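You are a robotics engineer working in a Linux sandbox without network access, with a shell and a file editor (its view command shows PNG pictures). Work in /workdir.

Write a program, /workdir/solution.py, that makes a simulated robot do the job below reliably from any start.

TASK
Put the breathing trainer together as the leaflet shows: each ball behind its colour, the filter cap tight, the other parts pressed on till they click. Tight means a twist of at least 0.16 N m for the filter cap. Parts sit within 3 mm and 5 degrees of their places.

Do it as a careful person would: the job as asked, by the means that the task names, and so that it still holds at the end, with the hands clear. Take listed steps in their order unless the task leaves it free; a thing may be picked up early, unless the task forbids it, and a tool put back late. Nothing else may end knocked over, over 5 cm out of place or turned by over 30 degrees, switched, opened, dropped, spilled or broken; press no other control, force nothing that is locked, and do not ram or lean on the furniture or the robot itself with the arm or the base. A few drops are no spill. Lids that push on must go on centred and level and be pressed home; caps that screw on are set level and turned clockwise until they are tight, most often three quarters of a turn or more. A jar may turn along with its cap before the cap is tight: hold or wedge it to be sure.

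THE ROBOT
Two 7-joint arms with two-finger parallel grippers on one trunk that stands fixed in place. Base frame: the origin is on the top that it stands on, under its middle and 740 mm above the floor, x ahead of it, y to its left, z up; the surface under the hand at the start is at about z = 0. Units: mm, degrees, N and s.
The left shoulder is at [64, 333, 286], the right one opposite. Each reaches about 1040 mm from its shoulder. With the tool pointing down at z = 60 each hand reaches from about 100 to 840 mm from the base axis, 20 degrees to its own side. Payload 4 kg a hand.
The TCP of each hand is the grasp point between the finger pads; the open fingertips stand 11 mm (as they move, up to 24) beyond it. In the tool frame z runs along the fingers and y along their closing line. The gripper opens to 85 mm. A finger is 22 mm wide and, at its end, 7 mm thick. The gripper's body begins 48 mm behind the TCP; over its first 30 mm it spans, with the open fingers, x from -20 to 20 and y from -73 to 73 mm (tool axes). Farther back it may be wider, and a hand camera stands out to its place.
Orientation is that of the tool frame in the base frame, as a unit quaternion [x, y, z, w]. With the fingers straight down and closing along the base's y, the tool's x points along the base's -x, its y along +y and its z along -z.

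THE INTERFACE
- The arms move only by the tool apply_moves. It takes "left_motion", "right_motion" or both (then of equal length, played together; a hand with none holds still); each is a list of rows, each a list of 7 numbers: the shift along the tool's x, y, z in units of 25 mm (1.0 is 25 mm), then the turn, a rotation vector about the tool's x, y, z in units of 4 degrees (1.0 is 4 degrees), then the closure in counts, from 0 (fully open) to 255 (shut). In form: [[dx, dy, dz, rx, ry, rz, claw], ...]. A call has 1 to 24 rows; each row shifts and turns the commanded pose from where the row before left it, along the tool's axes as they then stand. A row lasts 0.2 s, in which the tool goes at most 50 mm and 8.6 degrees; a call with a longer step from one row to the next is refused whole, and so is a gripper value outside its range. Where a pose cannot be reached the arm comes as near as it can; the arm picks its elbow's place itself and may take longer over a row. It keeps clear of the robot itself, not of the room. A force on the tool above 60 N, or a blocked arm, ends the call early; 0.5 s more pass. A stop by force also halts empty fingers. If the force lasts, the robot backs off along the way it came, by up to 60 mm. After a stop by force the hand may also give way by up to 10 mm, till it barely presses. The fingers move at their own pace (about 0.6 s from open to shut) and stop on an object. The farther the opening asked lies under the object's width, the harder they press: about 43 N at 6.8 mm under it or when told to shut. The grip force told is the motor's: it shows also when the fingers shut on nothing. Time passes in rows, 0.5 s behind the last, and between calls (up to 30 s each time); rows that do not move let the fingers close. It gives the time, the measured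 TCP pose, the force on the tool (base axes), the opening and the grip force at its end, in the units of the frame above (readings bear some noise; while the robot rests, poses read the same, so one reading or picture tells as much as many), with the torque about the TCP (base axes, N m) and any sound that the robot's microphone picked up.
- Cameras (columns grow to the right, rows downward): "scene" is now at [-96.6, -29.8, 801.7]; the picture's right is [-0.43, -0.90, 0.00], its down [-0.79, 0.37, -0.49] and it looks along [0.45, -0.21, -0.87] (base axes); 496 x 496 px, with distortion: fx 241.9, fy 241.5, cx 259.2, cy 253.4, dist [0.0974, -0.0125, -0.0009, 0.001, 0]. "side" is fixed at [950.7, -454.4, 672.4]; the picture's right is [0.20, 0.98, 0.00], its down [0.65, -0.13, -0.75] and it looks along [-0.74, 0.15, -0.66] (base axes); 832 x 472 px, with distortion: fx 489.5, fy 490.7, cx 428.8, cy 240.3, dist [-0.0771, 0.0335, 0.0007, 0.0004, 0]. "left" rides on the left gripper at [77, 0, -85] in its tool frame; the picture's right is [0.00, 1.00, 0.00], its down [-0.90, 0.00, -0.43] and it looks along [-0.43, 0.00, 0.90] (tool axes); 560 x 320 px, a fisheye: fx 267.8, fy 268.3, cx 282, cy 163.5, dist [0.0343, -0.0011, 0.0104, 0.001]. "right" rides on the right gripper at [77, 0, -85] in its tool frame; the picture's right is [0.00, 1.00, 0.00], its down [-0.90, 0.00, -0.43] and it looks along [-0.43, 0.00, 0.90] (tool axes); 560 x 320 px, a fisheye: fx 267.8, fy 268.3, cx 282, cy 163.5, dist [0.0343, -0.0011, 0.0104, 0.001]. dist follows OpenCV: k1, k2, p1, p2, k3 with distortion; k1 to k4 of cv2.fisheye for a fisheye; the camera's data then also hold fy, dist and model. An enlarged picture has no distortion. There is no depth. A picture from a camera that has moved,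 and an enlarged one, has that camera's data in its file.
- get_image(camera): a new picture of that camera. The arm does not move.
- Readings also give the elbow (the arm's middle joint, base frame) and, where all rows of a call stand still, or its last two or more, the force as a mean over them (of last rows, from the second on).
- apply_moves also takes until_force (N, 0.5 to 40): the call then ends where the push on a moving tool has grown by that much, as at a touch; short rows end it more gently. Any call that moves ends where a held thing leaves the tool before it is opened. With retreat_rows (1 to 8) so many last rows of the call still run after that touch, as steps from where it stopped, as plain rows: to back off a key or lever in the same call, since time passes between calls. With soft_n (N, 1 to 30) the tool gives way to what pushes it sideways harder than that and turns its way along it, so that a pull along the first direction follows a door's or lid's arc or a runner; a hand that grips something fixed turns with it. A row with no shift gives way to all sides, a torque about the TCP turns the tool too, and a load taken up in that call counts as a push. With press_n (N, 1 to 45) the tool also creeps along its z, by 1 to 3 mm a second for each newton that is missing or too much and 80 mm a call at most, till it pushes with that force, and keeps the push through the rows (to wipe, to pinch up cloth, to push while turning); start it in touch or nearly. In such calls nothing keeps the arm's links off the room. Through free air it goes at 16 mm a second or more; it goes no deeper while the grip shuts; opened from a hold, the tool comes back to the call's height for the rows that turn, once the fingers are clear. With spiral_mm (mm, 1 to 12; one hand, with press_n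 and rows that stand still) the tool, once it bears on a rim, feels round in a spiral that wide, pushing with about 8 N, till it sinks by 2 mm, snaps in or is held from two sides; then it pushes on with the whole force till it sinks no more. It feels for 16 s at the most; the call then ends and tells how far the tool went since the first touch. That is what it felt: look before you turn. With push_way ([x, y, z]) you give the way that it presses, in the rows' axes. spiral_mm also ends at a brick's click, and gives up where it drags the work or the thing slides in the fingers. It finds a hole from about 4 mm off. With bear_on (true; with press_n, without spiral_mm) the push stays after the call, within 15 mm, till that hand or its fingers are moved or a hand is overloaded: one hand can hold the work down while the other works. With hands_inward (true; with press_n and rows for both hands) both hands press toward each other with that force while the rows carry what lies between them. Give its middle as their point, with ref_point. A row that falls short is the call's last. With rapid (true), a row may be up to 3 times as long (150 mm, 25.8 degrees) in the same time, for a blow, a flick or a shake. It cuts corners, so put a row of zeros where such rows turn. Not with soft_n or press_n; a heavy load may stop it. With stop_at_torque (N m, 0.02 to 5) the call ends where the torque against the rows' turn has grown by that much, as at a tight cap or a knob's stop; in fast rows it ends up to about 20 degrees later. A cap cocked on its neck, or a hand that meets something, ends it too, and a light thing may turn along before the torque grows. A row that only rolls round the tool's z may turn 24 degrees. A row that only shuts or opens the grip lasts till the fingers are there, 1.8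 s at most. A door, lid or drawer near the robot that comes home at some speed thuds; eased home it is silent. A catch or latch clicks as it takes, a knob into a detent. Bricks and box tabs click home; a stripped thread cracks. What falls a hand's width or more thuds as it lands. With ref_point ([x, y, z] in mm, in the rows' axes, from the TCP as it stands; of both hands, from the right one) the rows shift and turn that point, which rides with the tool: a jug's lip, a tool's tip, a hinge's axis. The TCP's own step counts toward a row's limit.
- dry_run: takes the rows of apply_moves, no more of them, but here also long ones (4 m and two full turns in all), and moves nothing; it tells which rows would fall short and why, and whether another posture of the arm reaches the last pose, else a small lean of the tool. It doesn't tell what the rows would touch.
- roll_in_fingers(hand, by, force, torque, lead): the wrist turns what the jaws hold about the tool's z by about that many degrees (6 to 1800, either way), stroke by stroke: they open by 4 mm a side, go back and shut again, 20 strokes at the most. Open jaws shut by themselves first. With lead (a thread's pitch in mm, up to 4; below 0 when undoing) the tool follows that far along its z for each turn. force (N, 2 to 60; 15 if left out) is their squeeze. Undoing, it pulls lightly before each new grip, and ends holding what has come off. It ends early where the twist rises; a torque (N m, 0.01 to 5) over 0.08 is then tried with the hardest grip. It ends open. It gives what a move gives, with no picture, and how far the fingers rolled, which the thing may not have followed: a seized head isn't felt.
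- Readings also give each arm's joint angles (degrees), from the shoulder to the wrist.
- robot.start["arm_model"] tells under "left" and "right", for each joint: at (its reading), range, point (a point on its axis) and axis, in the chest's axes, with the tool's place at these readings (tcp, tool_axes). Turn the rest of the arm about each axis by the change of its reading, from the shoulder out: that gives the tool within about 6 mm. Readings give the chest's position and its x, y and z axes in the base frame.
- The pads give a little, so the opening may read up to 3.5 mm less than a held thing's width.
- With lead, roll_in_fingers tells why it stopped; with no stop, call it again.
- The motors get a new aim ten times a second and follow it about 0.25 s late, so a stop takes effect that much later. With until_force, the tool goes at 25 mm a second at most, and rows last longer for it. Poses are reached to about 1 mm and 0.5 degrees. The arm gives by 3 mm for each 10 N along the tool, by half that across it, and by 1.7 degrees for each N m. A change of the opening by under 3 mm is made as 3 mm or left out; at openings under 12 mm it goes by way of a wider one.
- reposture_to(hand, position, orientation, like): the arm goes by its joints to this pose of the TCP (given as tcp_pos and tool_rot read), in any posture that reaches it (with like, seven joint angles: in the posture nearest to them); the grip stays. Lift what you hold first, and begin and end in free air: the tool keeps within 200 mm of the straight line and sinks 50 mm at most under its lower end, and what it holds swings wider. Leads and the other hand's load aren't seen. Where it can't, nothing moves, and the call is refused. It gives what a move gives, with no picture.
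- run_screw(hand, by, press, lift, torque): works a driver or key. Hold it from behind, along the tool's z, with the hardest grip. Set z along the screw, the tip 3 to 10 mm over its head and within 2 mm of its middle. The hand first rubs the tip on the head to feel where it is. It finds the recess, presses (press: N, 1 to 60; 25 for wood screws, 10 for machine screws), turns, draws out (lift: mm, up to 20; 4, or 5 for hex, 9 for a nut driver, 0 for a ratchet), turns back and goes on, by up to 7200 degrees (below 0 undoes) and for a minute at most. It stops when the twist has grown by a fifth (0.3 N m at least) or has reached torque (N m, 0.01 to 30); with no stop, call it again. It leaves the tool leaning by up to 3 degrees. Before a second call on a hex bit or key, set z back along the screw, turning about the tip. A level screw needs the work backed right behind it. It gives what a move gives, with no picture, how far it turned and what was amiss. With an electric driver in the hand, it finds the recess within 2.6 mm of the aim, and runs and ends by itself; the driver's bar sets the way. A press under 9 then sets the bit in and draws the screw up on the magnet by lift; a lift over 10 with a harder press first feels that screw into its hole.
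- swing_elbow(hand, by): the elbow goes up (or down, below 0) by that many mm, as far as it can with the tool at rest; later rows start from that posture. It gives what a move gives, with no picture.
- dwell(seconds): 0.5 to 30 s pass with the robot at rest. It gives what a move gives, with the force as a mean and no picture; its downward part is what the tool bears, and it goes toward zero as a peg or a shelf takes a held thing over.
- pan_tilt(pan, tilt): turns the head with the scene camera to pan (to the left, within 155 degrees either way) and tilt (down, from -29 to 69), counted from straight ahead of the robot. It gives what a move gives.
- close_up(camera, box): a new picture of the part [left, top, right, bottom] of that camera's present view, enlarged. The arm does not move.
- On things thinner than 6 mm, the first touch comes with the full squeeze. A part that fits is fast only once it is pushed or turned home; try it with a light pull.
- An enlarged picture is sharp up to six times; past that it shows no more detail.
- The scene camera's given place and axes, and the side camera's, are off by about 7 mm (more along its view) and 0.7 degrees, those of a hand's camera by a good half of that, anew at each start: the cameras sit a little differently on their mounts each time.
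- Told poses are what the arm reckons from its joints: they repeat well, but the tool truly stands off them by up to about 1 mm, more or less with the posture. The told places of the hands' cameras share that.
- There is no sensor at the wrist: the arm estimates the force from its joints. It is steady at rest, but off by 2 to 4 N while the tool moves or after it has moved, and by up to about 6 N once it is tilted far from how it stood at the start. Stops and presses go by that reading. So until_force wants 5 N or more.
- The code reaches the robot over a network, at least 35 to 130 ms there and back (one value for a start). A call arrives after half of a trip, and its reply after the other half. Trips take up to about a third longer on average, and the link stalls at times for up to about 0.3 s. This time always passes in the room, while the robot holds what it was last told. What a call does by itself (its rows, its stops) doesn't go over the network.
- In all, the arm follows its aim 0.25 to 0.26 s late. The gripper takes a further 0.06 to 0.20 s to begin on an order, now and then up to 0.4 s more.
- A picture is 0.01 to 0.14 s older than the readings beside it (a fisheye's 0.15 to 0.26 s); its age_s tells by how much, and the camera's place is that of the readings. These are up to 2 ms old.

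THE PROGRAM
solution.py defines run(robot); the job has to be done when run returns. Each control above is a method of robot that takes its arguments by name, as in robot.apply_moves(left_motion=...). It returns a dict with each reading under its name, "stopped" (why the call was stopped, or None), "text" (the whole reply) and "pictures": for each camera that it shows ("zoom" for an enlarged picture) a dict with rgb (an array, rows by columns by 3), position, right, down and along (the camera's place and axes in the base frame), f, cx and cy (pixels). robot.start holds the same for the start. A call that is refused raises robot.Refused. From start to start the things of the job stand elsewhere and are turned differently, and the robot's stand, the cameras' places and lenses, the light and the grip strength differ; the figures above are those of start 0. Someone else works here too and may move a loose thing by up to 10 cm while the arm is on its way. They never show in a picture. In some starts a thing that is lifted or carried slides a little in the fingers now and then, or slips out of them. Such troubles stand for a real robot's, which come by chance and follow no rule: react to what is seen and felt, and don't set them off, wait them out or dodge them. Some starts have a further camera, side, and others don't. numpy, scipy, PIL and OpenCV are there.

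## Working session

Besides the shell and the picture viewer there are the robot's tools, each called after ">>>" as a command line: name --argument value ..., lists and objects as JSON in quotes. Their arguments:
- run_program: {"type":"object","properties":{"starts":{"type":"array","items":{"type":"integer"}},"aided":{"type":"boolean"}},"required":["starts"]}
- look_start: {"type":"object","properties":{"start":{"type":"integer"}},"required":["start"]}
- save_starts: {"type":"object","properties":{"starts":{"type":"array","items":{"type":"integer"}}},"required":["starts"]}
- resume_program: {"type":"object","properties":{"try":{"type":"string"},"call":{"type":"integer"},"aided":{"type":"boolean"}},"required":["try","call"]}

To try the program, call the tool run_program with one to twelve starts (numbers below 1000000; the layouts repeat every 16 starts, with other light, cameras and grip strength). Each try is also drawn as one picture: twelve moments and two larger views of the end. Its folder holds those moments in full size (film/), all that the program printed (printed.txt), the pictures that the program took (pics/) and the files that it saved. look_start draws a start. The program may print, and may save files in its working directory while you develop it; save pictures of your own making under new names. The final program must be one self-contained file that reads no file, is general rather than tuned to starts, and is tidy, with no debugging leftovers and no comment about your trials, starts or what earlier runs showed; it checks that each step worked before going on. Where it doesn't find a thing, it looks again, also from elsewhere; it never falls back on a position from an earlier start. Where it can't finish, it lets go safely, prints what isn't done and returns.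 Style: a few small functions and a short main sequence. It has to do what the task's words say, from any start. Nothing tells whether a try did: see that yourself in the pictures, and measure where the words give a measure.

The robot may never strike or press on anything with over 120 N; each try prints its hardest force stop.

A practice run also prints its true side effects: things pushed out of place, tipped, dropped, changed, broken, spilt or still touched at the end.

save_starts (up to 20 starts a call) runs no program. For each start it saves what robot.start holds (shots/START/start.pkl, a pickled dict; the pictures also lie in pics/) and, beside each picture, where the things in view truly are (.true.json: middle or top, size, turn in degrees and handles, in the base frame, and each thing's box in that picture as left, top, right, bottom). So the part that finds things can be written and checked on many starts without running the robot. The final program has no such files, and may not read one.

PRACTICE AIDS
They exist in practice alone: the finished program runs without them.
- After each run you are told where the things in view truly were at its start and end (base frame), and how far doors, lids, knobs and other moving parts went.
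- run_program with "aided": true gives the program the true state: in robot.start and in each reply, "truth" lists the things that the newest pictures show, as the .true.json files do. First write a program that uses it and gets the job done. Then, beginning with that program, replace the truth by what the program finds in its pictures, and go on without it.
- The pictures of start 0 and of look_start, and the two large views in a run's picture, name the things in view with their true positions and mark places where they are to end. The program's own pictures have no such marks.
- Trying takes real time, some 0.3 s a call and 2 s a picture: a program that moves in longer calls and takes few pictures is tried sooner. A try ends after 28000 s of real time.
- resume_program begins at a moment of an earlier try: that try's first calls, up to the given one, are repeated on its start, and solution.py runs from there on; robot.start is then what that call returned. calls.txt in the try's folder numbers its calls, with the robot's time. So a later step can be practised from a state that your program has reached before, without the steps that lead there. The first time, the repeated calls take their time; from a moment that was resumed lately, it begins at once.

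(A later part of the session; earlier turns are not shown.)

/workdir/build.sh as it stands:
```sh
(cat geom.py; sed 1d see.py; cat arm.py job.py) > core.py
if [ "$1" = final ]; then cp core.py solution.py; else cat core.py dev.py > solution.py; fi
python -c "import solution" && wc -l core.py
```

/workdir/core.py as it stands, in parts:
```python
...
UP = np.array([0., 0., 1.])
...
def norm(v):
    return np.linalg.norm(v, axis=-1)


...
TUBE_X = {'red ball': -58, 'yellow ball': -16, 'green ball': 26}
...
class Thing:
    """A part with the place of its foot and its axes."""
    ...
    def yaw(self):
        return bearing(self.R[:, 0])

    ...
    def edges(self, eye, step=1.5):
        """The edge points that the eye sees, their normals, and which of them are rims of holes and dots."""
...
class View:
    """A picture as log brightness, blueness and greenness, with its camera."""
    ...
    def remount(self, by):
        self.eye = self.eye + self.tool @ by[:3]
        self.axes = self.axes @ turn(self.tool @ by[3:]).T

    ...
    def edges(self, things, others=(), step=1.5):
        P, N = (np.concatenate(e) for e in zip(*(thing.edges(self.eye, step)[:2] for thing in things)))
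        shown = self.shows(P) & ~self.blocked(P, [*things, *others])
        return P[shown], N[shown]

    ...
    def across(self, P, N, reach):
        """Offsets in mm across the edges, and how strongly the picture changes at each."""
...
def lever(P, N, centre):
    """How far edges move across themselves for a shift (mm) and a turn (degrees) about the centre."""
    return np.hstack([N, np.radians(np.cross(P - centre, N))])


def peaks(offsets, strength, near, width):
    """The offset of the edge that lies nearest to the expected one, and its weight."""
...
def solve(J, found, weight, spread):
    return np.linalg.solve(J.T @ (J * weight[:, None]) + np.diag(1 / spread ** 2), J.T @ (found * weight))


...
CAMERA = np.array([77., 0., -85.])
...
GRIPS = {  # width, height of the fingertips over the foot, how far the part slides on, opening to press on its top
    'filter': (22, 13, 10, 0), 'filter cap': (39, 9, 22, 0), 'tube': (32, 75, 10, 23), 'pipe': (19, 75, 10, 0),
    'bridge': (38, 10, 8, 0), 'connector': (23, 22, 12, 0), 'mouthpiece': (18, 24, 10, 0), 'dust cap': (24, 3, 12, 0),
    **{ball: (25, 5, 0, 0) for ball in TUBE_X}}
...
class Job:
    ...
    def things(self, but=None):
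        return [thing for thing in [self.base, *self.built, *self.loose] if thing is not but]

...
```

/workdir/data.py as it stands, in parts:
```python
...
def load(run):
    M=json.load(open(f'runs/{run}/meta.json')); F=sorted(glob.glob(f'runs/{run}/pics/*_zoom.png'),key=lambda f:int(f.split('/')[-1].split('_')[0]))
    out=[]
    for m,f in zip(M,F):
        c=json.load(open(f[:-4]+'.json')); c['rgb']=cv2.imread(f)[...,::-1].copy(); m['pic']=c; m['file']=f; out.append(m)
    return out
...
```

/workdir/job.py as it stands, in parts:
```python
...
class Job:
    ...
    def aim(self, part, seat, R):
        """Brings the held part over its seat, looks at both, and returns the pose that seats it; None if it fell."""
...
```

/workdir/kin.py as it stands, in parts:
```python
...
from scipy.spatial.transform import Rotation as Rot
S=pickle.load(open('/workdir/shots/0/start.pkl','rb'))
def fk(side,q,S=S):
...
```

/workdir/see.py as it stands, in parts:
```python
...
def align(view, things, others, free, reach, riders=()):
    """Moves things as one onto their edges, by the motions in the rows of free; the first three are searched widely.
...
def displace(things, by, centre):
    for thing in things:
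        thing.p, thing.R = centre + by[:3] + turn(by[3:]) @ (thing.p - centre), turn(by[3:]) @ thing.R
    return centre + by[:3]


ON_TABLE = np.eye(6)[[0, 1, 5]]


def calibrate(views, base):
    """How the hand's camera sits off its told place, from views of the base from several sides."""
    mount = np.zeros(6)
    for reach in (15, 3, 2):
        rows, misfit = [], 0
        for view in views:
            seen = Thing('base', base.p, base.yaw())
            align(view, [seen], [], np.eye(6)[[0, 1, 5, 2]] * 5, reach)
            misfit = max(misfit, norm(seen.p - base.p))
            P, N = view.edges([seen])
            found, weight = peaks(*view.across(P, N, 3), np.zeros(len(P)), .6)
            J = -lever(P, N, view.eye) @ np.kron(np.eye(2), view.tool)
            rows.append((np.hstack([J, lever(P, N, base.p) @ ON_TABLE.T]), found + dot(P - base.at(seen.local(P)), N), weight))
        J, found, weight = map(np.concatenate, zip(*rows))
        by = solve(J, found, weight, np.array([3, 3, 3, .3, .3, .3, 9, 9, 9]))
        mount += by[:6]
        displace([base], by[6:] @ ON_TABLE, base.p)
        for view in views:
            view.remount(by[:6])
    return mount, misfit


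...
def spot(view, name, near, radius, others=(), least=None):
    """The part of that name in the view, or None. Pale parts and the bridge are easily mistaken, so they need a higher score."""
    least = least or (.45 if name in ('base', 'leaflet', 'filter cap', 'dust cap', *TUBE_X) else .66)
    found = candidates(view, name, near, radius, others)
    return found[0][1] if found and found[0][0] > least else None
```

View /tmp/m.png

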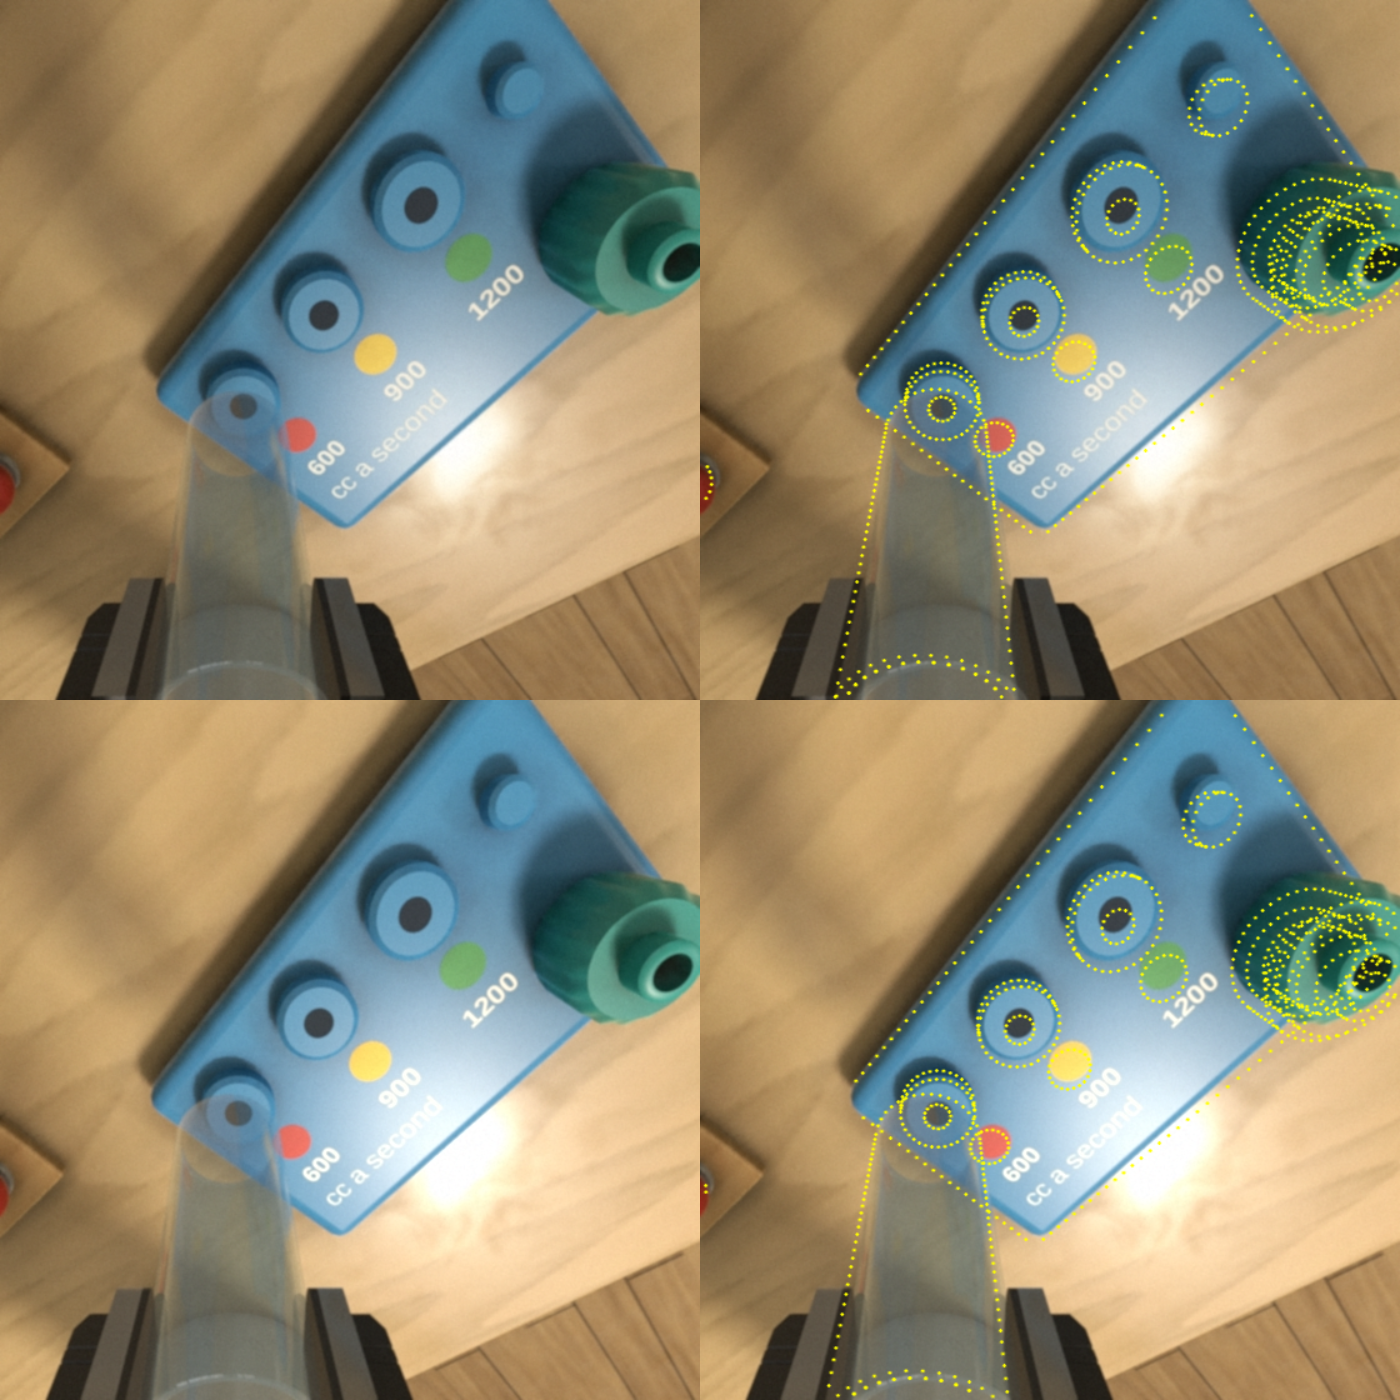

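```bash
cd /workdir && grep -H mount runs/01[345]*/log.txt | cut -c6-; grep -H inhand runs/01[345]*/log.txt | awk '{for(i=1;i<=NF;i++){if($i=="fwd")f=$(i+1);if($i=="side")s=$(i+1);if($i=="z")z=$(i+1);if($i=="pitch")p=$(i+1)}; if(f*f+s*s+z*z>4.5||p*p>4)print}' | cut -c6-; grep -c inhand runs/01[345]*/log.txt | awk -F: '{s+=$2}END{print s}'
cat > /tmp/t4.py <<'E'
# true mounts from all hand pictures with true poses
import sys; sys.path.insert(0,'/workdir')
import data,pickle,numpy as np,glob,os
from core import *
from multiprocessing import Pool
class H(Hand):
    def __init__(s,m): s.p,s.R,s.width=np.array(m['p']),np.array(m['R']),m['w']
def f(run):
    D=[m for m in data.load(run) if m.get('R') and m['truth']]
    mount=np.array(D[-1]['mount']); mount[5]=0
    V=[(View(m['pic'],np.array(m['R']),mount),data.things(m['truth']),H(m)) for m in D[:70]]
    for width in (2.5,1.5,1,.8,.8):
        rows=[]
        for v,A,h in V:
            T=[t for t in A if t.name not in('leaflet','rest','tube') and t.p[2]<10 and norm(t.p-v.eye)<550]
            for t in T:
                P,N=v.edges([t],[u for u in A if u is not t]+[h],3)
                if len(P)<10: continue
                found,w=peaks(*v.across(P,N,6),np.zeros(len(P)),width)
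                rows.append((-lever(P,N,v.eye)@np.kron(np.eye(2),v.tool),found,w*min(1,40/len(P))))
        J,found,w=map(np.concatenate,zip(*rows))
        by=solve(J,found,w,np.array([9,9,9,3,3,3.])); mount=mount+by
        for v,_,_ in V: v.remount(by)
    return run,mount
R=dict(Pool(2).map(f,sorted(r[5:] for r in glob.glob('runs/01[345]*'))))
for k,v in R.items(): print(k,v.round(2))
pickle.dump(R,open('/tmp/truemounts.pkl','wb'))
E
time python /tmp/t4.py
```

```text
013_start17/log.txt:  mount [-4.44, -3.0, 3.54, 0.07, 0.36, -0.42] misfit 0.5
013_start17/log.txt:      #108 t245.4 [ 318.9 -366.    51.3] w 38.8 42.1 F [0.1 1.1 1.7] Tz -0.01 press_n=20 stop_at_torque=0.3 right joints allow a turn about the tool's z of: [310.0, -200.0] stopped in row 15 (right hand): the torque grew by the amount asked; the commanded pose is now the measured one
013_start17/log.txt:      #109 t246.5 [ 319.3 -365.9   51.3] w 38.8 42.0 F [ 1.  -1.1 -0.1] Tz 0.08 press_n=20 stop_at_torque=0.3 right joints allow a turn about the tool's z of: [310.0, -210.0] stopped in row 3 (right hand): the torque grew by the amount asked; the commanded pose is now the measured one
014_start16/log.txt:  mount [-0.46, -1.66, -1.47, 0.2, 0.07, -1.24] misfit 0.5
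014_start16/log.txt:      #130 t322.3 [ 296.6 -392.6   49.4] w 38.0 31.8 F [1.3 0.9 2.2] Tz 0.02 press_n=20 stop_at_torque=0.3 stopped in row 16 (right hand): the torque grew by the amount asked; the commanded pose is now the measured one
014_start16/log.txt:      #131 t323.7 [ 298.  -392.1   48.5] w 38.0 30.3 F [ 0.2 -0.3 -0.1] Tz -0.04 press_n=20 stop_at_torque=0.3 stopped in row 3 (right hand): the torque grew by the amount asked; the commanded pose is now the measured one
014_start18/log.txt:  mount [1.97, -5.02, 3.43, -0.44, 0.14, -0.1] misfit 0.4
014_start18/log.txt:      #107 t249.4 [ 333.7 -382.4   50.2] w 38.0 36.4 F [ 0.7 -0.2  0.5] Tz 0.09 press_n=20 stop_at_torque=0.3 stopped in row 17 (right hand): the torque grew by the amount asked; the commanded pose is now the measured one
014_start18/log.txt:      #108 t250.4 [ 334.6 -382.3   50.2] w 38.0 36.1 F [ 0.1 -1.8  0. ] Tz -0.09 press_n=20 stop_at_torque=0.3 stopped in row 2 (right hand): the torque grew by the amount asked; the commanded pose is now the measured one
014_start20/log.txt:  mount [3.13, -5.6, -0.39, 0.44, 0.29, -1.35] misfit 0.5
014_start20/log.txt:      #126 t215.2 [173.3 308.5  58.9] w 38.5 44.1 F [1.8 1.3 2.4] Tz 0.09 press_n=20 stop_at_torque=0.3 stopped in row 4 (left hand): the torque grew by the amount asked; the commanded pose is now the measured one
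014_start20/log.txt:      #154 t267.0 [170.1 299.1  56.2] w 38.5 44.1 F [ 2.   0.3 -0.1] Tz 0.21 press_n=20 stop_at_torque=0.3 stopped in row 13 (left hand): the torque grew by the amount asked; the commanded pose is now the measured one
014_start20/log.txt:      #173 t300.9 [172.1 299.7  55.1] w 38.7 50.4 F [ 2.7  1.7 -0.8] Tz 0.22 press_n=20 stop_at_torque=0.3 stopped in row 12 (left hand): the torque grew by the amount asked; the commanded pose is now the measured one
014_start20/log.txt:      #192 t333.5 [173.6 302.5  54.3] w 38.5 44.8 F [2.1 1.1 2.6] Tz 0.08 press_n=20 stop_at_torque=0.3 stopped in row 8 (left hand): the torque grew by the amount asked; the commanded pose is now the measured one
014_start20/log.txt:      #211 t366.8 [173.5 307.2  53.2] w 38.7 49.8 F [-0.4 -0.9  0.3] Tz 0.01 press_n=20 stop_at_torque=0.3 stopped in row 3 (left hand): the torque grew by the amount asked; the commanded pose is now the measured one
014_start20/log.txt:      #212 t368.8 [174.2 300.7  52.8] w 38.7 50.0 F [ 0.6 -0.6  1.5] Tz -0.07 press_n=20 stop_at_torque=0.3 stopped in row 7 (left hand): the torque grew by the amount asked; the commanded pose is now the measured one
014_start20/log.txt:      #213 t369.8 [174.3 300.5  52.6] w 38.7 50.2 F [ 1.  -0.5  0.8] Tz -0.01 press_n=20 stop_at_torque=0.3 stopped in row 2 (left hand): the torque grew by the amount asked; the commanded pose is now the measured one
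014_start21/log.txt:  mount [-3.24, -0.1, -0.03, 0.21, 0.67, -1.28] misfit 0.5
014_start21/log.txt:      #142 t319.7 [ 302.4 -418.8   51.5] w 38.9 54.6 F [0.6 0.  0.3] Tz 0.2 press_n=20 stop_at_torque=0.3 stopped in row 16 (right hand): the torque grew by the amount asked; the commanded pose is now the measured one
014_start21/log.txt:      #143 t320.6 [ 303.  -418.4   50.7] w 38.3 53.7 F [-0.1 -0.1 -0.5] Tz 0.33 press_n=20 stop_at_torque=0.3 stopped in row 2 (right hand): the torque grew by the amount asked; the commanded pose is now the measured one
014_start22/log.txt:  mount [3.3, -2.2, -3.89, -0.11, 0.06, 0.05] misfit 0.4
014_start24/log.txt:  mount [0.81, -0.27, -4.44, 0.26, 0.4, -1.28] misfit 0.2
014_start24/log.txt:      #130 t327.6 [ 340.2 -355.5   52.1] w 38.4 28.6 F [0.3 0.4 2. ] Tz -0.11 press_n=20 stop_at_torque=0.3 stopped in row 16 (right hand): the torque grew by the amount asked; the commanded pose is now the measured one
014_start24/log.txt:      #131 t328.6 [ 340.5 -356.    51.1] w 38.9 29.8 F [ 1.1 -1.4  0.2] Tz -0.03 press_n=20 stop_at_torque=0.3 stopped in row 3 (right hand): the torque grew by the amount asked; the commanded pose is now the measured one
014_start25/log.txt:  mount [-4.84, 0.22, 2.55, 0.12, -0.16, -0.27] misfit 0.4
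014_start25/log.txt:      #107 t258.2 [ 335.7 -340.4   52. ] w 38.0 41.4 F [ 2.4 -1.8 -0.2] Tz 0.06 press_n=20 stop_at_torque=0.3 stopped in row 15 (right hand): the torque grew by the amount asked; the commanded pose is now the measured one
014_start25/log.txt:      #108 t259.3 [ 335.4 -340.2   52.1] w 38.0 41.8 F [ 1.9 -2.2  0.1] Tz 0.15 press_n=20 stop_at_torque=0.3 stopped in row 3 (right hand): the torque grew by the amount asked; the commanded pose is now the measured one
015_start16/log.txt:  mount [-0.22, -1.23, -1.29, 0.06, 0.02, -0.37] misfit 0.4
015_start16/log.txt:      #144 t320.3 [ 295.5 -393.4   49.3] w 38.0 31.5 F [-0.7 -0.6  2.4] Tz 0.04 press_n=20 stop_at_torque=0.3 stopped in row 15 (right hand): the torque grew by the amount asked; the commanded pose is now the measured one
015_start16/log.txt:      #145 t321.8 [ 295.4 -393.6   48.2] w 38.0 30.9 F [-0.4  0.1 -0.3] Tz -0.02 press_n=20 stop_at_torque=0.3 stopped in row 3 (right hand): the torque grew by the amount asked; the commanded pose is now the measured one
015_start20/log.txt:  mount [2.63, -5.85, -0.43, 0.52, 0.37, -1.82] misfit 0.6
015_start20/log.txt:      #140 t253.7 [171.9 301.7  56.6] w 38.7 49.9 F [2.3 1.8 1. ] Tz 0.27 press_n=20 stop_at_torque=0.3 stopped in row 11 (left hand): the torque grew by the amount asked; the commanded pose is now the measured one
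015_start20/log.txt:      #201 t357.0 [174.  299.2  51.8] w 38.7 45.6 F [ 1.6  0.3 -0.3] Tz -0.05 press_n=20 stop_at_torque=0.3 stopped in row 10 (left hand): the torque grew by the amount asked; the commanded pose is now the measured one
015_start20/log.txt:      #202 t358.0 [172.5 298.1  51.5] w 38.7 45.9 F [ 0.4 -0.7  0.5] Tz 0.05 press_n=20 stop_at_torque=0.3 stopped in row 2 (left hand): the torque grew by the amount asked; the commanded pose is now the measured one
015_start21/log.txt:  mount [-3.24, -0.42, -0.09, 0.3, 0.68, -1.91] misfit 0.6
015_start21/log.txt:      #141 t302.2 [ 300.8 -419.3   53.3] w 38.9 50.3 F [0.2 1.9 1.2] Tz 0.34 press_n=20 stop_at_torque=0.3 stopped in row 16 (right hand): the torque grew by the amount asked; the commanded pose is now the measured one
015_start21/log.txt:      #153 t330.2 [ 301.4 -419.    51.5] w 38.3 43.7 F [0.9 1.8 0.6] Tz 0.36 press_n=20 stop_at_torque=0.3 stopped in row 14 (right hand): the torque grew by the amount asked; the commanded pose is now the measured one
015_start21/log.txt:      #154 t331.5 [ 301.3 -418.9   50.4] w 38.3 44.5 F [0.7 2.4 0.2] Tz 0.5 press_n=20 stop_at_torque=0.3 stopped in row 3 (right hand): the torque grew by the amount asked; the commanded pose is now the measured one
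015_start22/log.txt:  mount [3.02, -1.96, -3.98, -0.22, 0.12, 0.51] misfit 0.5
015_start22/log.txt:      #141 t276.0 [ 243.5 -326.7   55.9] w 38.4 37.3 F [-1.5  4.   2.2] Tz 0.24 press_n=20 stop_at_torque=0.3 stopped in row 12 (right hand): the torque grew by the amount asked; the commanded pose is now the measured one
015_start22/log.txt:      #172 t335.2 [ 244.8 -325.8   52.7] w 38.4 44.4 F [-1.9  1.3 -0.7] Tz 0.15 press_n=20 stop_at_torque=0.3 stopped in row 11 (right hand): the torque grew by the amount asked; the commanded pose is now the measured one
015_start22/log.txt:      #173 t336.1 [ 244.  -326.5   52.6] w 38.4 44.8 F [-0.3  1.6  1.5] Tz 0.27 press_n=20 stop_at_torque=0.3 stopped in row 2 (right hand): the torque grew by the amount asked; the commanded pose is now the measured one
013_start17/log.txt:    inhand tube q0.57 fwd -0.8 side 0.2 z 2.1 pitch -0.4 err[ 0.3 -0.5  2.1] tilt1
014_start16/log.txt:    inhand filter cap q0.62 fwd 0.7 side 0.7 z 2.1 pitch -0.5 err[-0.9 -0.8  0.3] tilt0
014_start16/log.txt:    inhand tube q0.59 fwd -1.1 side 0.2 z 3.0 pitch -0.1 err[-0.7  0.4  3.4] tilt0
014_start16/log.txt:    inhand tube q0.49 fwd -1.4 side -0.1 z 1.8 pitch -0.7 err[ 1.5 -1.3  1.9] tilt1
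014_start18/log.txt:    inhand tube q0.48 fwd 7.0 side 1.0 z -2.7 pitch -1.6 err[-6.9 -3.6 -4.9] tilt0
014_start20/log.txt:    inhand filter cap q0.60 fwd -1.5 side 1.6 z 0.4 pitch -0.6 err[-1.4 -1.9  0.2] tilt0
014_start20/log.txt:    inhand tube q0.47 fwd 5.6 side 1.3 z -1.3 pitch -2.0 err[-2.3 -2.9 -0.8] tilt1
014_start20/log.txt:    inhand tube q0.52 fwd 0.5 side 0.5 z 0.0 pitch -2.4 err[-0.5 -2.7  0.2] tilt1
014_start24/log.txt:    inhand tube q0.54 fwd -2.4 side 0.7 z 0.5 pitch 0.1 err[-0.7 -0.3 -0.3] tilt1
015_start16/log.txt:    inhand filter cap q0.62 fwd 0.8 side 0.4 z 2.0 pitch -0.6 err[-0.8 -0.1 -0.5] tilt0
015_start16/log.txt:    inhand tube q0.53 fwd -1.3 side -0.4 z 1.9 pitch -0.8 err[ 1.3 -0.5  2. ] tilt1
015_start16/log.txt:    inhand green ball q0.92 fwd -0.8 side 0.1 z 2.5 pitch 0.1 err[-1.5  0.3 -0.5] tilt1
015_start20/log.txt:    inhand filter cap q0.58 fwd -1.1 side 1.9 z 0.2 pitch -0.5 err[-0.8 -2.   0.3] tilt0
015_start20/log.txt:    inhand bridge q0.60 fwd 0.3 side 0.3 z -0.2 pitch -4.5 err[-0.1 -1.   0.5] tilt0
015_start20/log.txt:    inhand mouthpiece q0.56 fwd -1.8 side 1.2 z 0.8 pitch 0.9 err[-0.6 -1.4  0.1] tilt1
015_start21/log.txt:    inhand tube q0.41 fwd 4.4 side 3.0 z -4.4 pitch 0.2 err[-5.3 -3.7 -4.6] tilt1
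015_start21/log.txt:    inhand tube q0.47 fwd 2.1 side -0.3 z -2.6 pitch 0.6 err[-7.8 -3.2 -7.1] tilt1
113
013_start17 [-4.4  -3.33  4.42 -0.17  0.36 -0.17]
014_start16 [-0.05 -1.62 -0.49  0.01 -0.05 -0.32]
014_start18 [ 2.34 -4.36  4.32 -0.32  0.06 -0.13]
014_start20 [ 3.12 -6.21  0.52 -0.11  0.25 -0.08]
014_start21 [-3.07  0.25  1.35 -0.03  0.5   0.16]
014_start22 [ 2.76 -2.91 -4.05 -0.24  0.08  0.09]
014_start24 [ 1.24 -0.39 -3.77 -0.08  0.35 -0.02]
014_start25 [-4.73  0.26  3.11 -0.01 -0.19  0.32]
015_start16 [-0.15 -1.83 -0.46 -0.03 -0.04 -0.33]
015_start20 [ 3.12 -6.17  0.39 -0.09  0.25 -0.1 ]
015_start21 [-3.3   0.65  1.36  0.08  0.55  0.18]
015_start22 [ 3.1  -2.57 -3.23 -0.21  0.04  0.08]
real	0m38.097s
user	1m14.255s
sys	0m1.086s
```

```bash
cd /workdir && python - <<'E'
def sub(f,a,b):
    s=open(f).read(); assert s.count(a)==1,(f,a,s.count(a)); open(f,'w').write(s.replace(a,b))
sub('see.py','''        by = solve(J, found, weight, np.array([3, 3, 3, .3, .3, .3, 9, 9, 9]))
''','''        by = solve(J, found + J[:, :6] @ mount, weight, MOUNT_SPREAD) - np.r_[mount, 0, 0, 0]
''')
sub('see.py','''ON_TABLE = np.eye(6)[[0, 1, 5]]
''','''ON_TABLE = np.eye(6)[[0, 1, 5]]
MOUNT_SPREAD = np.array([1, 1, 1, .08, .08, .01, 9, 9, 9])
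''')
E
sh build.sh; cat > /tmp/t5.py <<'E'
import sys; sys.path.insert(0,'/workdir')
import data,pickle,numpy as np,glob,os
from core import *
import core
from multiprocessing import Pool
TM=pickle.load(open('/tmp/truemounts.pkl','rb'))
PR=[(3,.3,.3),(3,.3,.01),(1,.08,.01),(1,.04,.01),(1,.02,.01),(.5,.03,.02)]
def f(run):
    D=[m for m in data.load(run) if m.get('R')][:5]; out=[]
    b0=[t for t in data.things(D[-1]['truth']) if t.name=='base'][0]
    b0=spot(View(D[-1]['pic'],np.array(D[-1]['R'])),'base',b0.p,40)
    for a,b,c in PR:
        core.MOUNT_SPREAD=np.array([a,a,a,b,b,c,9,9,9])
        m,mis=calibrate([View(m['pic'],np.array(m['R'])) for m in D],Thing('base',b0.p,b0.yaw()))
        d=m-TM[run]; e=[]
        for z in (20,100,170):   # error across the line of sight, at tool x=0
            P=np.array([0,0,z])-CAMERA; u=d[:3]+np.cross(np.radians(d[3:]),P); e+=[u[0]+u[2]*77/P[2],u[1]]
        out.append([*d,*e,mis])
    return out
A=np.array(Pool(2).map(f,list(TM)))
np.set_printoptions(precision=2,suppress=True,linewidth=150)
for i,p in enumerate(PR): print(p,'\n mean',A[:,i].mean(0),'\n std ',A[:,i].std(0))
E
python /tmp/t5.py
```

```text
858 core.py
(3, 0.3, 0.3) 
 mean [-0.08  0.09 -0.81  0.13  0.06 -0.45 -0.5   0.45 -0.18  0.27 -0.02  0.11  0.48] 
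 std  [0.25 0.54 0.38 0.15 0.05 0.5  0.36 0.38 0.26 0.26 0.25 0.28 0.11]
(3, 0.3, 0.01) 
 mean [-0.01  0.07 -0.77 -0.    0.05  0.03 -0.43  0.04 -0.14  0.04 -0.    0.04  0.51] 
 std  [0.27 0.56 0.36 0.15 0.05 0.19 0.36 0.33 0.26 0.22 0.24 0.26 0.13]
(1, 0.08, 0.01) 
 mean [ 0.03  0.11 -0.75  0.01  0.04  0.03 -0.4   0.06 -0.12  0.05  0.01  0.05  0.52] 
 std  [0.28 0.55 0.37 0.15 0.04 0.19 0.36 0.32 0.27 0.22 0.24 0.26 0.12]
(1, 0.04, 0.01) 
 mean [ 0.15  0.16 -0.7   0.02  0.02  0.02 -0.31  0.1  -0.07  0.08  0.03  0.06  0.54] 
 std  [0.34 0.51 0.35 0.14 0.05 0.19 0.36 0.29 0.28 0.21 0.25 0.27 0.13]
(1, 0.02, 0.01) 
 mean [ 0.45  0.29 -0.59  0.04 -0.04  0.02 -0.09  0.18  0.06  0.13  0.09  0.08  0.63] 
 std  [0.58 0.44 0.31 0.12 0.09 0.19 0.45 0.25 0.34 0.21 0.27 0.28 0.16]
(0.5, 0.03, 0.02) 
 mean [ 0.24  0.24 -0.65  0.03  0.    0.02 -0.23  0.16 -0.03  0.12  0.05  0.08  0.6 ] 
 std  [0.41 0.5  0.39 0.13 0.06 0.19 0.39 0.26 0.3  0.2  0.26 0.26 0.13]
```

```bash
cd /workdir && sed -i 's/MOUNT_SPREAD = np.array(\[1, 1, 1, .08, .08, .01/MOUNT_SPREAD = np.array([1, 1, 1, .05, .05, .01/' see.py && sh build.sh && cat > /tmp/t6.py <<'E'
import sys; sys.path.insert(0,'/workdir')
import data,pickle,numpy as np,glob,os,copy
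from core import *
from multiprocessing import Pool
TM=pickle.load(open('/tmp/truemounts.pkl','rb'))
class H(Hand):
    def __init__(s,m): s.p,s.R,s.width=np.array(m['p']),np.array(m['R']),m['w']
def f(run):
    out=[]; rng=np.random.default_rng(1)
    for m in data.load(run):
        if not m.get('R') or not m['truth'] or m['tag'] not in GRIPS or abs(m['w']-GRIPS[m['tag']][0])>3: continue
        v=View(m['pic'],np.array(m['R']),TM[run]); h=H(m)
        T=[t for t in data.things(m['truth']) if t.name==m['tag'] and norm((t.p-h.p)[:2])<30 and t.p[2]>45]
        if not T: continue
        t=T[0]; fw=np.cross(h.R[:,1],UP)
        if t.name in TUBE_X: t.p[2]-=.3
        for kind in range(4):
            u=copy.deepcopy(t); u.p=u.p+rng.normal(0,.6,3)
            if kind==1: u.p=u.p+UP*5
            if kind==2: u.p=u.p+fw*rng.choice([-4,4])
            if kind==3: displace([u],np.r_[0,0,0,h.R[:,1]*rng.choice([-5,5])],h.p+h.R[:,2]*8)
            w=copy.deepcopy(u); e0=u.p-t.p
            q0=align(v,[u],[h],np.eye(6)[:3]*.15,1)
            q1=align(v,[w],[h],np.vstack([np.eye(6)[:3]*3,np.r_[0,0,0,h.R[:,1]*2]]),8)
            out.append((t.name if t.name not in TUBE_X else 'ball',kind,q0,q1,norm(e0[:2]),norm((u.p-t.p)[:2]),norm((w.p-t.p)[:2]),abs(w.p-t.p)[2],np.degrees(np.arccos(w.R[2,2].clip(-1,1)))))
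    return out
R=sum(Pool(2).map(f,list(TM)),[])
np.set_printoptions(precision=2,suppress=True,linewidth=150)
for n in sorted({r[0] for r in R}):
    for k in range(4):
        A=np.array([r[2:] for r in R if r[:2]==(n,k)]); d=A[:,1]-A[:,0]
        print(f'{n:11s}',k,len(A),'gain min/med/max',np.percentile(d,[0,50,100]),'err init/local/wide/z/tilt med',np.median(A[:,2:],0),'max',A[:,2:].max(0))
E
python /tmp/t6.py
```

```text
858 core.py
ball        0 18 gain min/med/max [0.18 0.41 0.81] err init/local/wide/z/tilt med [0.28 0.32 0.88 0.18 0.1 ] max [0.77 0.75 1.43 0.69 0.14]
ball        1 18 gain min/med/max [0.62 0.74 0.81] err init/local/wide/z/tilt med [1.34 1.36 0.52 0.48 0.07] max [1.49 1.51 1.03 0.93 0.19]
ball        2 18 gain min/med/max [0.48 0.68 0.79] err init/local/wide/z/tilt med [4.29 4.27 0.42 0.49 0.37] max [4.65 4.67 1.02 0.88 0.47]
ball        3 18 gain min/med/max [0.07 0.6  0.82] err init/local/wide/z/tilt med [1.89 1.88 1.99 0.23 4.98] max [3.16 3.11 2.64 0.68 5.16]
bridge      0 6 gain min/med/max [0.2  0.32 0.48] err init/local/wide/z/tilt med [0.38 0.42 0.82 2.12 0.41] max [0.71 0.69 0.95 2.7  1.62]
bridge      1 6 gain min/med/max [0.48 0.58 0.66] err init/local/wide/z/tilt med [0.24 0.26 0.78 1.6  0.4 ] max [0.54 0.57 0.97 2.34 1.37]
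bridge      2 6 gain min/med/max [0.24 0.33 0.56] err init/local/wide/z/tilt med [4.14 4.14 0.91 2.05 0.58] max [4.45 4.43 1.04 2.72 1.46]
bridge      3 6 gain min/med/max [0.22 0.35 0.48] err init/local/wide/z/tilt med [2.37 2.33 1.1  1.45 1.68] max [3.29 3.23 1.49 3.04 3.42]
connector   0 6 gain min/med/max [0.06 0.15 0.44] err init/local/wide/z/tilt med [0.31 0.14 1.07 0.75 0.22] max [1.81 1.76 2.34 1.25 0.47]
connector   1 6 gain min/med/max [0.19 0.37 0.58] err init/local/wide/z/tilt med [0.29 0.25 1.06 0.55 0.41] max [0.83 0.81 1.5  1.33 1.12]
connector   2 6 gain min/med/max [0.14 0.41 0.52] err init/local/wide/z/tilt med [3.98 3.96 1.2  1.02 0.28] max [4.56 4.56 3.09 1.73 0.81]
connector   3 6 gain min/med/max [0.13 0.25 0.42] err init/local/wide/z/tilt med [2.88 2.89 1.55 0.87 2.41] max [3.58 3.57 4.19 1.14 3.76]
dust cap    0 6 gain min/med/max [0.05 0.25 0.5 ] err init/local/wide/z/tilt med [0.29 0.31 0.58 0.2  0.69] max [1.81 1.76 1.38 0.53 1.11]
dust cap    1 6 gain min/med/max [0.4  0.53 0.55] err init/local/wide/z/tilt med [0.31 0.31 0.22 0.22 0.63] max [0.83 0.81 1.02 0.44 1.13]
dust cap    2 6 gain min/med/max [0.36 0.48 0.59] err init/local/wide/z/tilt med [3.74 3.73 0.55 0.43 0.76] max [5.14 5.14 1.7  0.69 1.1 ]
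dust cap    3 6 gain min/med/max [0.05 0.22 0.5 ] err init/local/wide/z/tilt med [1.39 1.33 1.19 0.46 4.25] max [2.32 2.27 1.9  0.98 5.89]
filter      0 14 gain min/med/max [0.03 0.2  0.42] err init/local/wide/z/tilt med [0.53 0.52 0.53 0.75 0.38] max [0.53 0.57 0.76 1.57 1.34]
filter      1 14 gain min/med/max [-0.01  0.31  0.55] err init/local/wide/z/tilt med [0.95 0.95 0.9  0.48 0.65] max [0.95 0.96 2.42 2.07 1.81]
filter      2 14 gain min/med/max [0.18 0.4  0.5 ] err init/local/wide/z/tilt med [3.63 3.61 0.57 0.57 0.44] max [3.86 3.87 1.46 1.19 1.63]
filter      3 14 gain min/med/max [0.14 0.29 0.47] err init/local/wide/z/tilt med [2.73 2.68 0.86 0.37 4.62] max [2.98 2.97 2.18 0.89 6.46]
filter cap  0 11 gain min/med/max [0.04 0.14 0.23] err init/local/wide/z/tilt med [0.31 0.18 0.81 0.55 0.45] max [0.31 0.35 1.7  1.36 0.77]
filter cap  1 11 gain min/med/max [0.29 0.38 0.44] err init/local/wide/z/tilt med [0.18 0.16 0.76 0.41 0.53] max [1.28 1.3  1.66 1.24 0.87]
filter cap  2 11 gain min/med/max [0.23 0.37 0.42] err init/local/wide/z/tilt med [3.85 3.82 0.76 0.5  0.4 ] max [3.86 3.87 1.55 1.32 0.74]
filter cap  3 11 gain min/med/max [0.17 0.34 0.4 ] err init/local/wide/z/tilt med [2.25 2.15 1.   0.34 1.14] max [2.65 2.57 2.02 1.09 1.62]
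mouthpiece  0 6 gain min/med/max [0.09 0.17 0.26] err init/local/wide/z/tilt med [0.71 0.8  0.89 0.83 1.01] max [1.81 1.79 1.23 2.66 1.3 ]
mouthpiece  1 6 gain min/med/max [0.29 0.36 0.37] err init/local/wide/z/tilt med [0.54 0.58 1.04 0.26 0.57] max [0.83 0.84 1.39 0.76 1.06]
mouthpiece  2 6 gain min/med/max [0.28 0.35 0.43] err init/local/wide/z/tilt med [4.23 4.25 1.02 1.03 1.11] max [5.19 5.14 1.6  2.61 1.25]
mouthpiece  3 6 gain min/med/max [0.08 0.19 0.21] err init/local/wide/z/tilt med [3.5  3.45 1.41 0.4  2.17] max [4.82 4.79 1.94 1.42 4.26]
pipe        0 5 gain min/med/max [0.04 0.06 0.23] err init/local/wide/z/tilt med [0.68 0.61 0.56 0.97 0.41] max [0.68 0.68 1.62 1.23 0.62]
pipe        1 5 gain min/med/max [0.07 0.22 0.33] err init/local/wide/z/tilt med [1.29 1.18 0.9  2.07 0.77] max [1.29 1.29 2.06 2.38 1.13]
pipe        2 5 gain min/med/max [0.32 0.4  0.5 ] err init/local/wide/z/tilt med [4.08 4.   0.55 0.9  0.28] max [4.86 4.79 1.71 1.19 0.56]
pipe        3 5 gain min/med/max [0.14 0.32 0.38] err init/local/wide/z/tilt med [7.46 7.45 1.98 2.65 3.65] max [8.45 8.41 5.59 4.02 5.92]
tube        0 42 gain min/med/max [0.04 0.12 0.4 ] err init/local/wide/z/tilt med [0.31 0.38 0.71 0.89 0.33] max [0.74 0.74 7.42 5.74 1.01]
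tube        1 42 gain min/med/max [0.05 0.22 0.52] err init/local/wide/z/tilt med [0.99 0.93 0.69 1.61 0.74] max [1.49 1.48 6.42 6.95 1.94]
tube        2 42 gain min/med/max [0.09 0.31 0.56] err init/local/wide/z/tilt med [4.24 4.24 0.67 0.95 0.47] max [4.77 4.78 8.13 5.63 1.87]
tube        3 42 gain min/med/max [0.06 0.17 0.35] err init/local/wide/z/tilt med [7.87 7.9  5.76 2.34 4.26] max [ 8.74  8.82 14.09  7.75  7.49]
```

```bash
cd /workdir && sed -i 's/q0=align(v,\[u\],\[h\],np.eye(6)\[:3\]\*.15,1)/F=np.vstack([np.eye(6)[:3]*3,np.r_[0,0,0,h.R[:,1]*2]]); q0=align(v,[u],[h],F*float(sys.argv[1]),2)/' /tmp/t6.py && for s in .1 .2; do echo scale $s; python /tmp/t6.py $s | sed 's/gain min.med.max//; s/err init.local.wide.z.tilt//' | grep -E "^(tube|bridge|connector|pipe|filter cap)|  0 "; done
```

```text
scale .1
ball        0 18  [0.09 0.22 0.78]  med [0.28 0.43 0.88 0.18 0.1 ] max [0.77 0.64 1.43 0.69 0.14]
bridge      0 6  [0.14 0.25 0.37]  med [0.38 0.54 0.82 2.12 0.41] max [0.71 0.79 0.95 2.7  1.62]
bridge      1 6  [0.3  0.55 0.62]  med [0.24 0.47 0.78 1.6  0.4 ] max [0.54 0.83 0.97 2.34 1.37]
bridge      2 6  [0.25 0.3  0.59]  med [4.14 4.13 0.91 2.05 0.58] max [4.45 4.38 1.04 2.72 1.46]
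bridge      3 6  [0.11 0.29 0.47]  med [2.37 2.21 1.1  1.45 1.68] max [3.29 3.14 1.49 3.04 3.42]
connector   0 6  [0.02 0.06 0.19]  med [0.31 0.31 1.07 0.75 0.22] max [1.81 1.62 2.34 1.25 0.47]
connector   1 6  [0.17 0.35 0.54]  med [0.29 0.22 1.06 0.55 0.41] max [0.83 0.78 1.5  1.33 1.12]
connector   2 6  [0.04 0.39 0.49]  med [3.98 3.86 1.2  1.02 0.28] max [4.56 4.5  3.09 1.73 0.81]
connector   3 6  [0.06 0.22 0.4 ]  med [2.88 2.95 1.55 0.87 2.41] max [3.58 3.61 4.19 1.14 3.76]
dust cap    0 6  [0.04 0.16 0.46]  med [0.29 0.41 0.58 0.2  0.69] max [1.81 1.64 1.38 0.53 1.11]
filter      0 14  [0.   0.1  0.41]  med [0.53 0.48 0.53 0.75 0.38] max [0.53 0.66 0.76 1.57 1.34]
filter cap  0 11  [0.02 0.06 0.14]  med [0.31 0.28 0.81 0.55 0.45] max [0.31 0.52 1.7  1.36 0.77]
filter cap  1 11  [0.28 0.35 0.44]  med [0.18 0.19 0.76 0.41 0.53] max [1.28 1.27 1.66 1.24 0.87]
filter cap  2 11  [0.17 0.35 0.42]  med [3.85 3.64 0.76 0.5  0.4 ] max [3.86 3.98 1.55 1.32 0.74]
filter cap  3 11  [0.16 0.23 0.37]  med [2.25 1.81 1.   0.34 1.14] max [2.65 2.51 2.02 1.09 1.62]
mouthpiece  0 6  [0.01 0.11 0.18]  med [0.71 0.88 0.89 0.83 1.01] max [1.81 1.81 1.23 2.66 1.3 ]
pipe        0 5  [0.02 0.03 0.14]  med [0.68 0.46 0.56 0.97 0.41] max [0.68 0.92 1.62 1.23 0.62]
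pipe        1 5  [0.07 0.12 0.18]  med [1.29 1.16 0.9  2.07 0.77] max [1.29 1.55 2.06 2.38 1.13]
pipe        2 5  [0.22 0.33 0.47]  med [4.08 3.99 0.55 0.9  0.28] max [4.86 4.57 1.71 1.19 0.56]
pipe        3 5  [0.11 0.23 0.35]  med [7.46 7.59 1.98 2.65 3.65] max [8.45 8.34 5.59 4.02 5.92]
tube        0 42  [-0.03  0.06  0.18]  med [0.31 0.33 0.71 0.89 0.33] max [0.74 0.77 7.42 5.74 1.01]
tube        1 42  [0.05 0.16 0.31]  med [0.99 0.78 0.69 1.61 0.74] max [1.49 1.63 6.42 6.95 1.94]
tube        2 42  [0.09 0.26 0.49]  med [4.24 4.07 0.67 0.95 0.47] max [4.77 4.89 8.13 5.63 1.87]
tube        3 42  [-0.06  0.12  0.29]  med [7.87 8.   5.76 2.34 4.26] max [ 8.74  9.   14.09  7.75  7.49]
scale .2
ball        0 18  [0.01 0.07 0.17]  med [0.28 0.36 0.88 0.18 0.1 ] max [0.77 0.62 1.43 0.69 0.14]
bridge      0 6  [0.06 0.13 0.26]  med [0.38 0.5  0.82 2.12 0.41] max [0.71 1.02 0.95 2.7  1.62]
bridge      1 6  [0.2  0.27 0.45]  med [0.24 1.33 0.78 1.6  0.4 ] max [0.54 1.91 0.97 2.34 1.37]
bridge      2 6  [0.23 0.26 0.48]  med [4.14 4.07 0.91 2.05 0.58] max [4.45 4.62 1.04 2.72 1.46]
bridge      3 6  [0.03 0.27 0.46]  med [2.37 2.03 1.1  1.45 1.68] max [3.29 3.   1.49 3.04 3.42]
connector   0 6  [-0.01  0.02  0.04]  med [0.31 0.46 1.07 0.75 0.22] max [1.81 1.43 2.34 1.25 0.47]
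connector   1 6  [0.22 0.33 0.41]  med [0.29 0.75 1.06 0.55 0.41] max [0.83 1.93 1.5  1.33 1.12]
connector   2 6  [0.01 0.12 0.48]  med [3.98 2.9  1.2  1.02 0.28] max [4.56 3.8  3.09 1.73 0.81]
connector   3 6  [0.03 0.13 0.23]  med [2.88 3.62 1.55 0.87 2.41] max [3.58 4.64 4.19 1.14 3.76]
dust cap    0 6  [0.03 0.06 0.12]  med [0.29 0.38 0.58 0.2  0.69] max [1.81 0.81 1.38 0.53 1.11]
filter      0 14  [-0.01  0.05  0.12]  med [0.53 0.49 0.53 0.75 0.38] max [0.53 0.91 0.76 1.57 1.34]
filter cap  0 11  [0.01 0.03 0.05]  med [0.31 0.41 0.81 0.55 0.45] max [0.31 0.9  1.7  1.36 0.77]
filter cap  1 11  [0.24 0.32 0.4 ]  med [0.18 0.81 0.76 0.41 0.53] max [1.28 1.3  1.66 1.24 0.87]
filter cap  2 11  [0.14 0.18 0.37]  med [3.85 2.12 0.76 0.5  0.4 ] max [3.86 2.79 1.55 1.32 0.74]
filter cap  3 11  [0.1  0.19 0.24]  med [2.25 1.94 1.   0.34 1.14] max [2.65 2.57 2.02 1.09 1.62]
mouthpiece  0 6  [0.   0.04 0.1 ]  med [0.71 0.79 0.89 0.83 1.01] max [1.81 1.49 1.23 2.66 1.3 ]
pipe        0 5  [0.01 0.01 0.04]  med [0.68 0.51 0.56 0.97 0.41] max [0.68 1.21 1.62 1.23 0.62]
pipe        1 5  [0.03 0.06 0.1 ]  med [1.29 1.1  0.9  2.07 0.77] max [1.29 2.11 2.06 2.38 1.13]
pipe        2 5  [0.02 0.3  0.37]  med [4.08 3.35 0.55 0.9  0.28] max [4.86 3.94 1.71 1.19 0.56]
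pipe        3 5  [0.1  0.24 0.33]  med [7.46 7.44 1.98 2.65 3.65] max [8.45 8.05 5.59 4.02 5.92]
tube        0 42  [-0.03  0.02  0.18]  med [0.31 0.38 0.71 0.89 0.33] max [0.74 0.92 7.42 5.74 1.01]
tube        1 42  [-0.06  0.11  0.3 ]  med [0.99 0.68 0.69 1.61 0.74] max [1.49 1.69 6.42 6.95 1.94]
tube        2 42  [0.03 0.14 0.29]  med [4.24 3.25 0.67 0.95 0.47] max [4.77 5.39 8.13 5.63 1.87]
tube        3 42  [-0.1   0.06  0.22]  med [7.87 8.22 5.76 2.34 4.26] max [ 8.74  9.24 14.09  7.75  7.49]
```

```bash
cd /workdir && cat > st.py <<'E'
import re,sys,glob,collections,numpy as np
S=collections.defaultdict(list); C=collections.defaultdict(list)
for f in sorted(sum([glob.glob(f'runs/{p}*/log.txt') for p in sys.argv[1:]],[])):
    part=None; aim=None; first=False
    for l in open(f):
        if l.startswith('=='): part=l[3:l.index('#')-1]; aim=None
        m=re.match(r'  aim \[(.*)\]',l)
        if m: aim=np.array(m[1].split(),float); first=True
        m=re.match(r' +#\d+ t[\d.]+ \[(.*?)\].*press_n=(\d+)',l)
        if m and aim is not None:
            p=np.array(m[1].split(),float)
            if first: S[part].append(f'{p[2]-aim[2]:.1f}'+('s' if 'spiral' in l else '')); first=False
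            if 'snap' in l: C[part].append(f'{m[2]}N:{p[2]-aim[2]:.0f}')
        if 'PRESS_TOP' in l: C[part].append('TOP')
        if 'pop' in l or 'crack' in l: print(f,l[:200])
for k in S: print(k,'| first:',*S[k],'\n    click:',*C[k])
E
python st.py 013 014 015; grep -h "stroke" runs/01[345]*/log.txt | tr '\n' ' '; grep -E "MISS|out of reach" runs/015*/log.txt | cut -c1-220
```

```text
filter | first: 0.0 -1.3 -0.8 8.2 -1.2s 1.9 -1.5 -1.5 -1.5 8.6 -0.9s 1.8 1.2 
    click:
filter cap | first: -0.2 0.0 0.0 7.8 -0.9 -0.4 -0.3 -0.4 8.5 -0.6 -0.1 
    click:
tube | first: 2.9 3.2 1.0 -0.6 3.4 2.9 4.7 1.5 0.3 1.8 10.4 1.7s 1.9 -0.1 1.7 3.5 1.2 0.7 -0.7 3.0 2.2 2.2 0.5 3.1 2.3 2.1 1.2 1.6 
    click: 18N:2 26N:2 35N:-1 26N:-2 12N:3 18N:2 30N:20 TOP 35N:0 26N:-1 35N:0 26N:-0 35N:-4 18N:-1 35N:-6 35N:-1 26N:-1 35N:-0 26N:-2 18N:2 18N:1 26N:1 26N:-1 35N:1 TOP TOP TOP 35N:1 35N:-0 18N:1
pipe | first: 2.0 1.7 3.0 1.6 2.5 
    click: 18N:1 26N:1 40N:31 TOP 35N:0 35N:1
bridge | first: 2.7 0.2 0.3 7.5 2.6s -0.3 
    click: 26N:2 35N:-1 26N:-1 18N:-0 26N:-1
connector | first: 6.2 4.8 6.2 11.4 7.0s 4.1 
    click: 35N:0 26N:-0 26N:1 TOP 26N:-1
mouthpiece | first: 6.2 4.8 3.4 4.1 6.7 
    click: 35N:-0 26N:-1 26N:-2 26N:-1 45N:-3
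dust cap | first: 2.2 2.0 1.2 0.9 12.1 2.4s 
    click: 26N:1 26N:1 26N:-0 26N:-0 18N:0
  stroke H152 L0 span 320   stroke H145 L0 span 320   stroke H150 L0 span 320   stroke H44 L32 span 112   stroke H140 L0 span 320   stroke H155 L0 span 320   stroke H158 L0 span 320   stroke H145 L0 span 320   stroke H44 L32 span 112   stroke H139 L0 span 320   stroke H74 L20 span 144 
```

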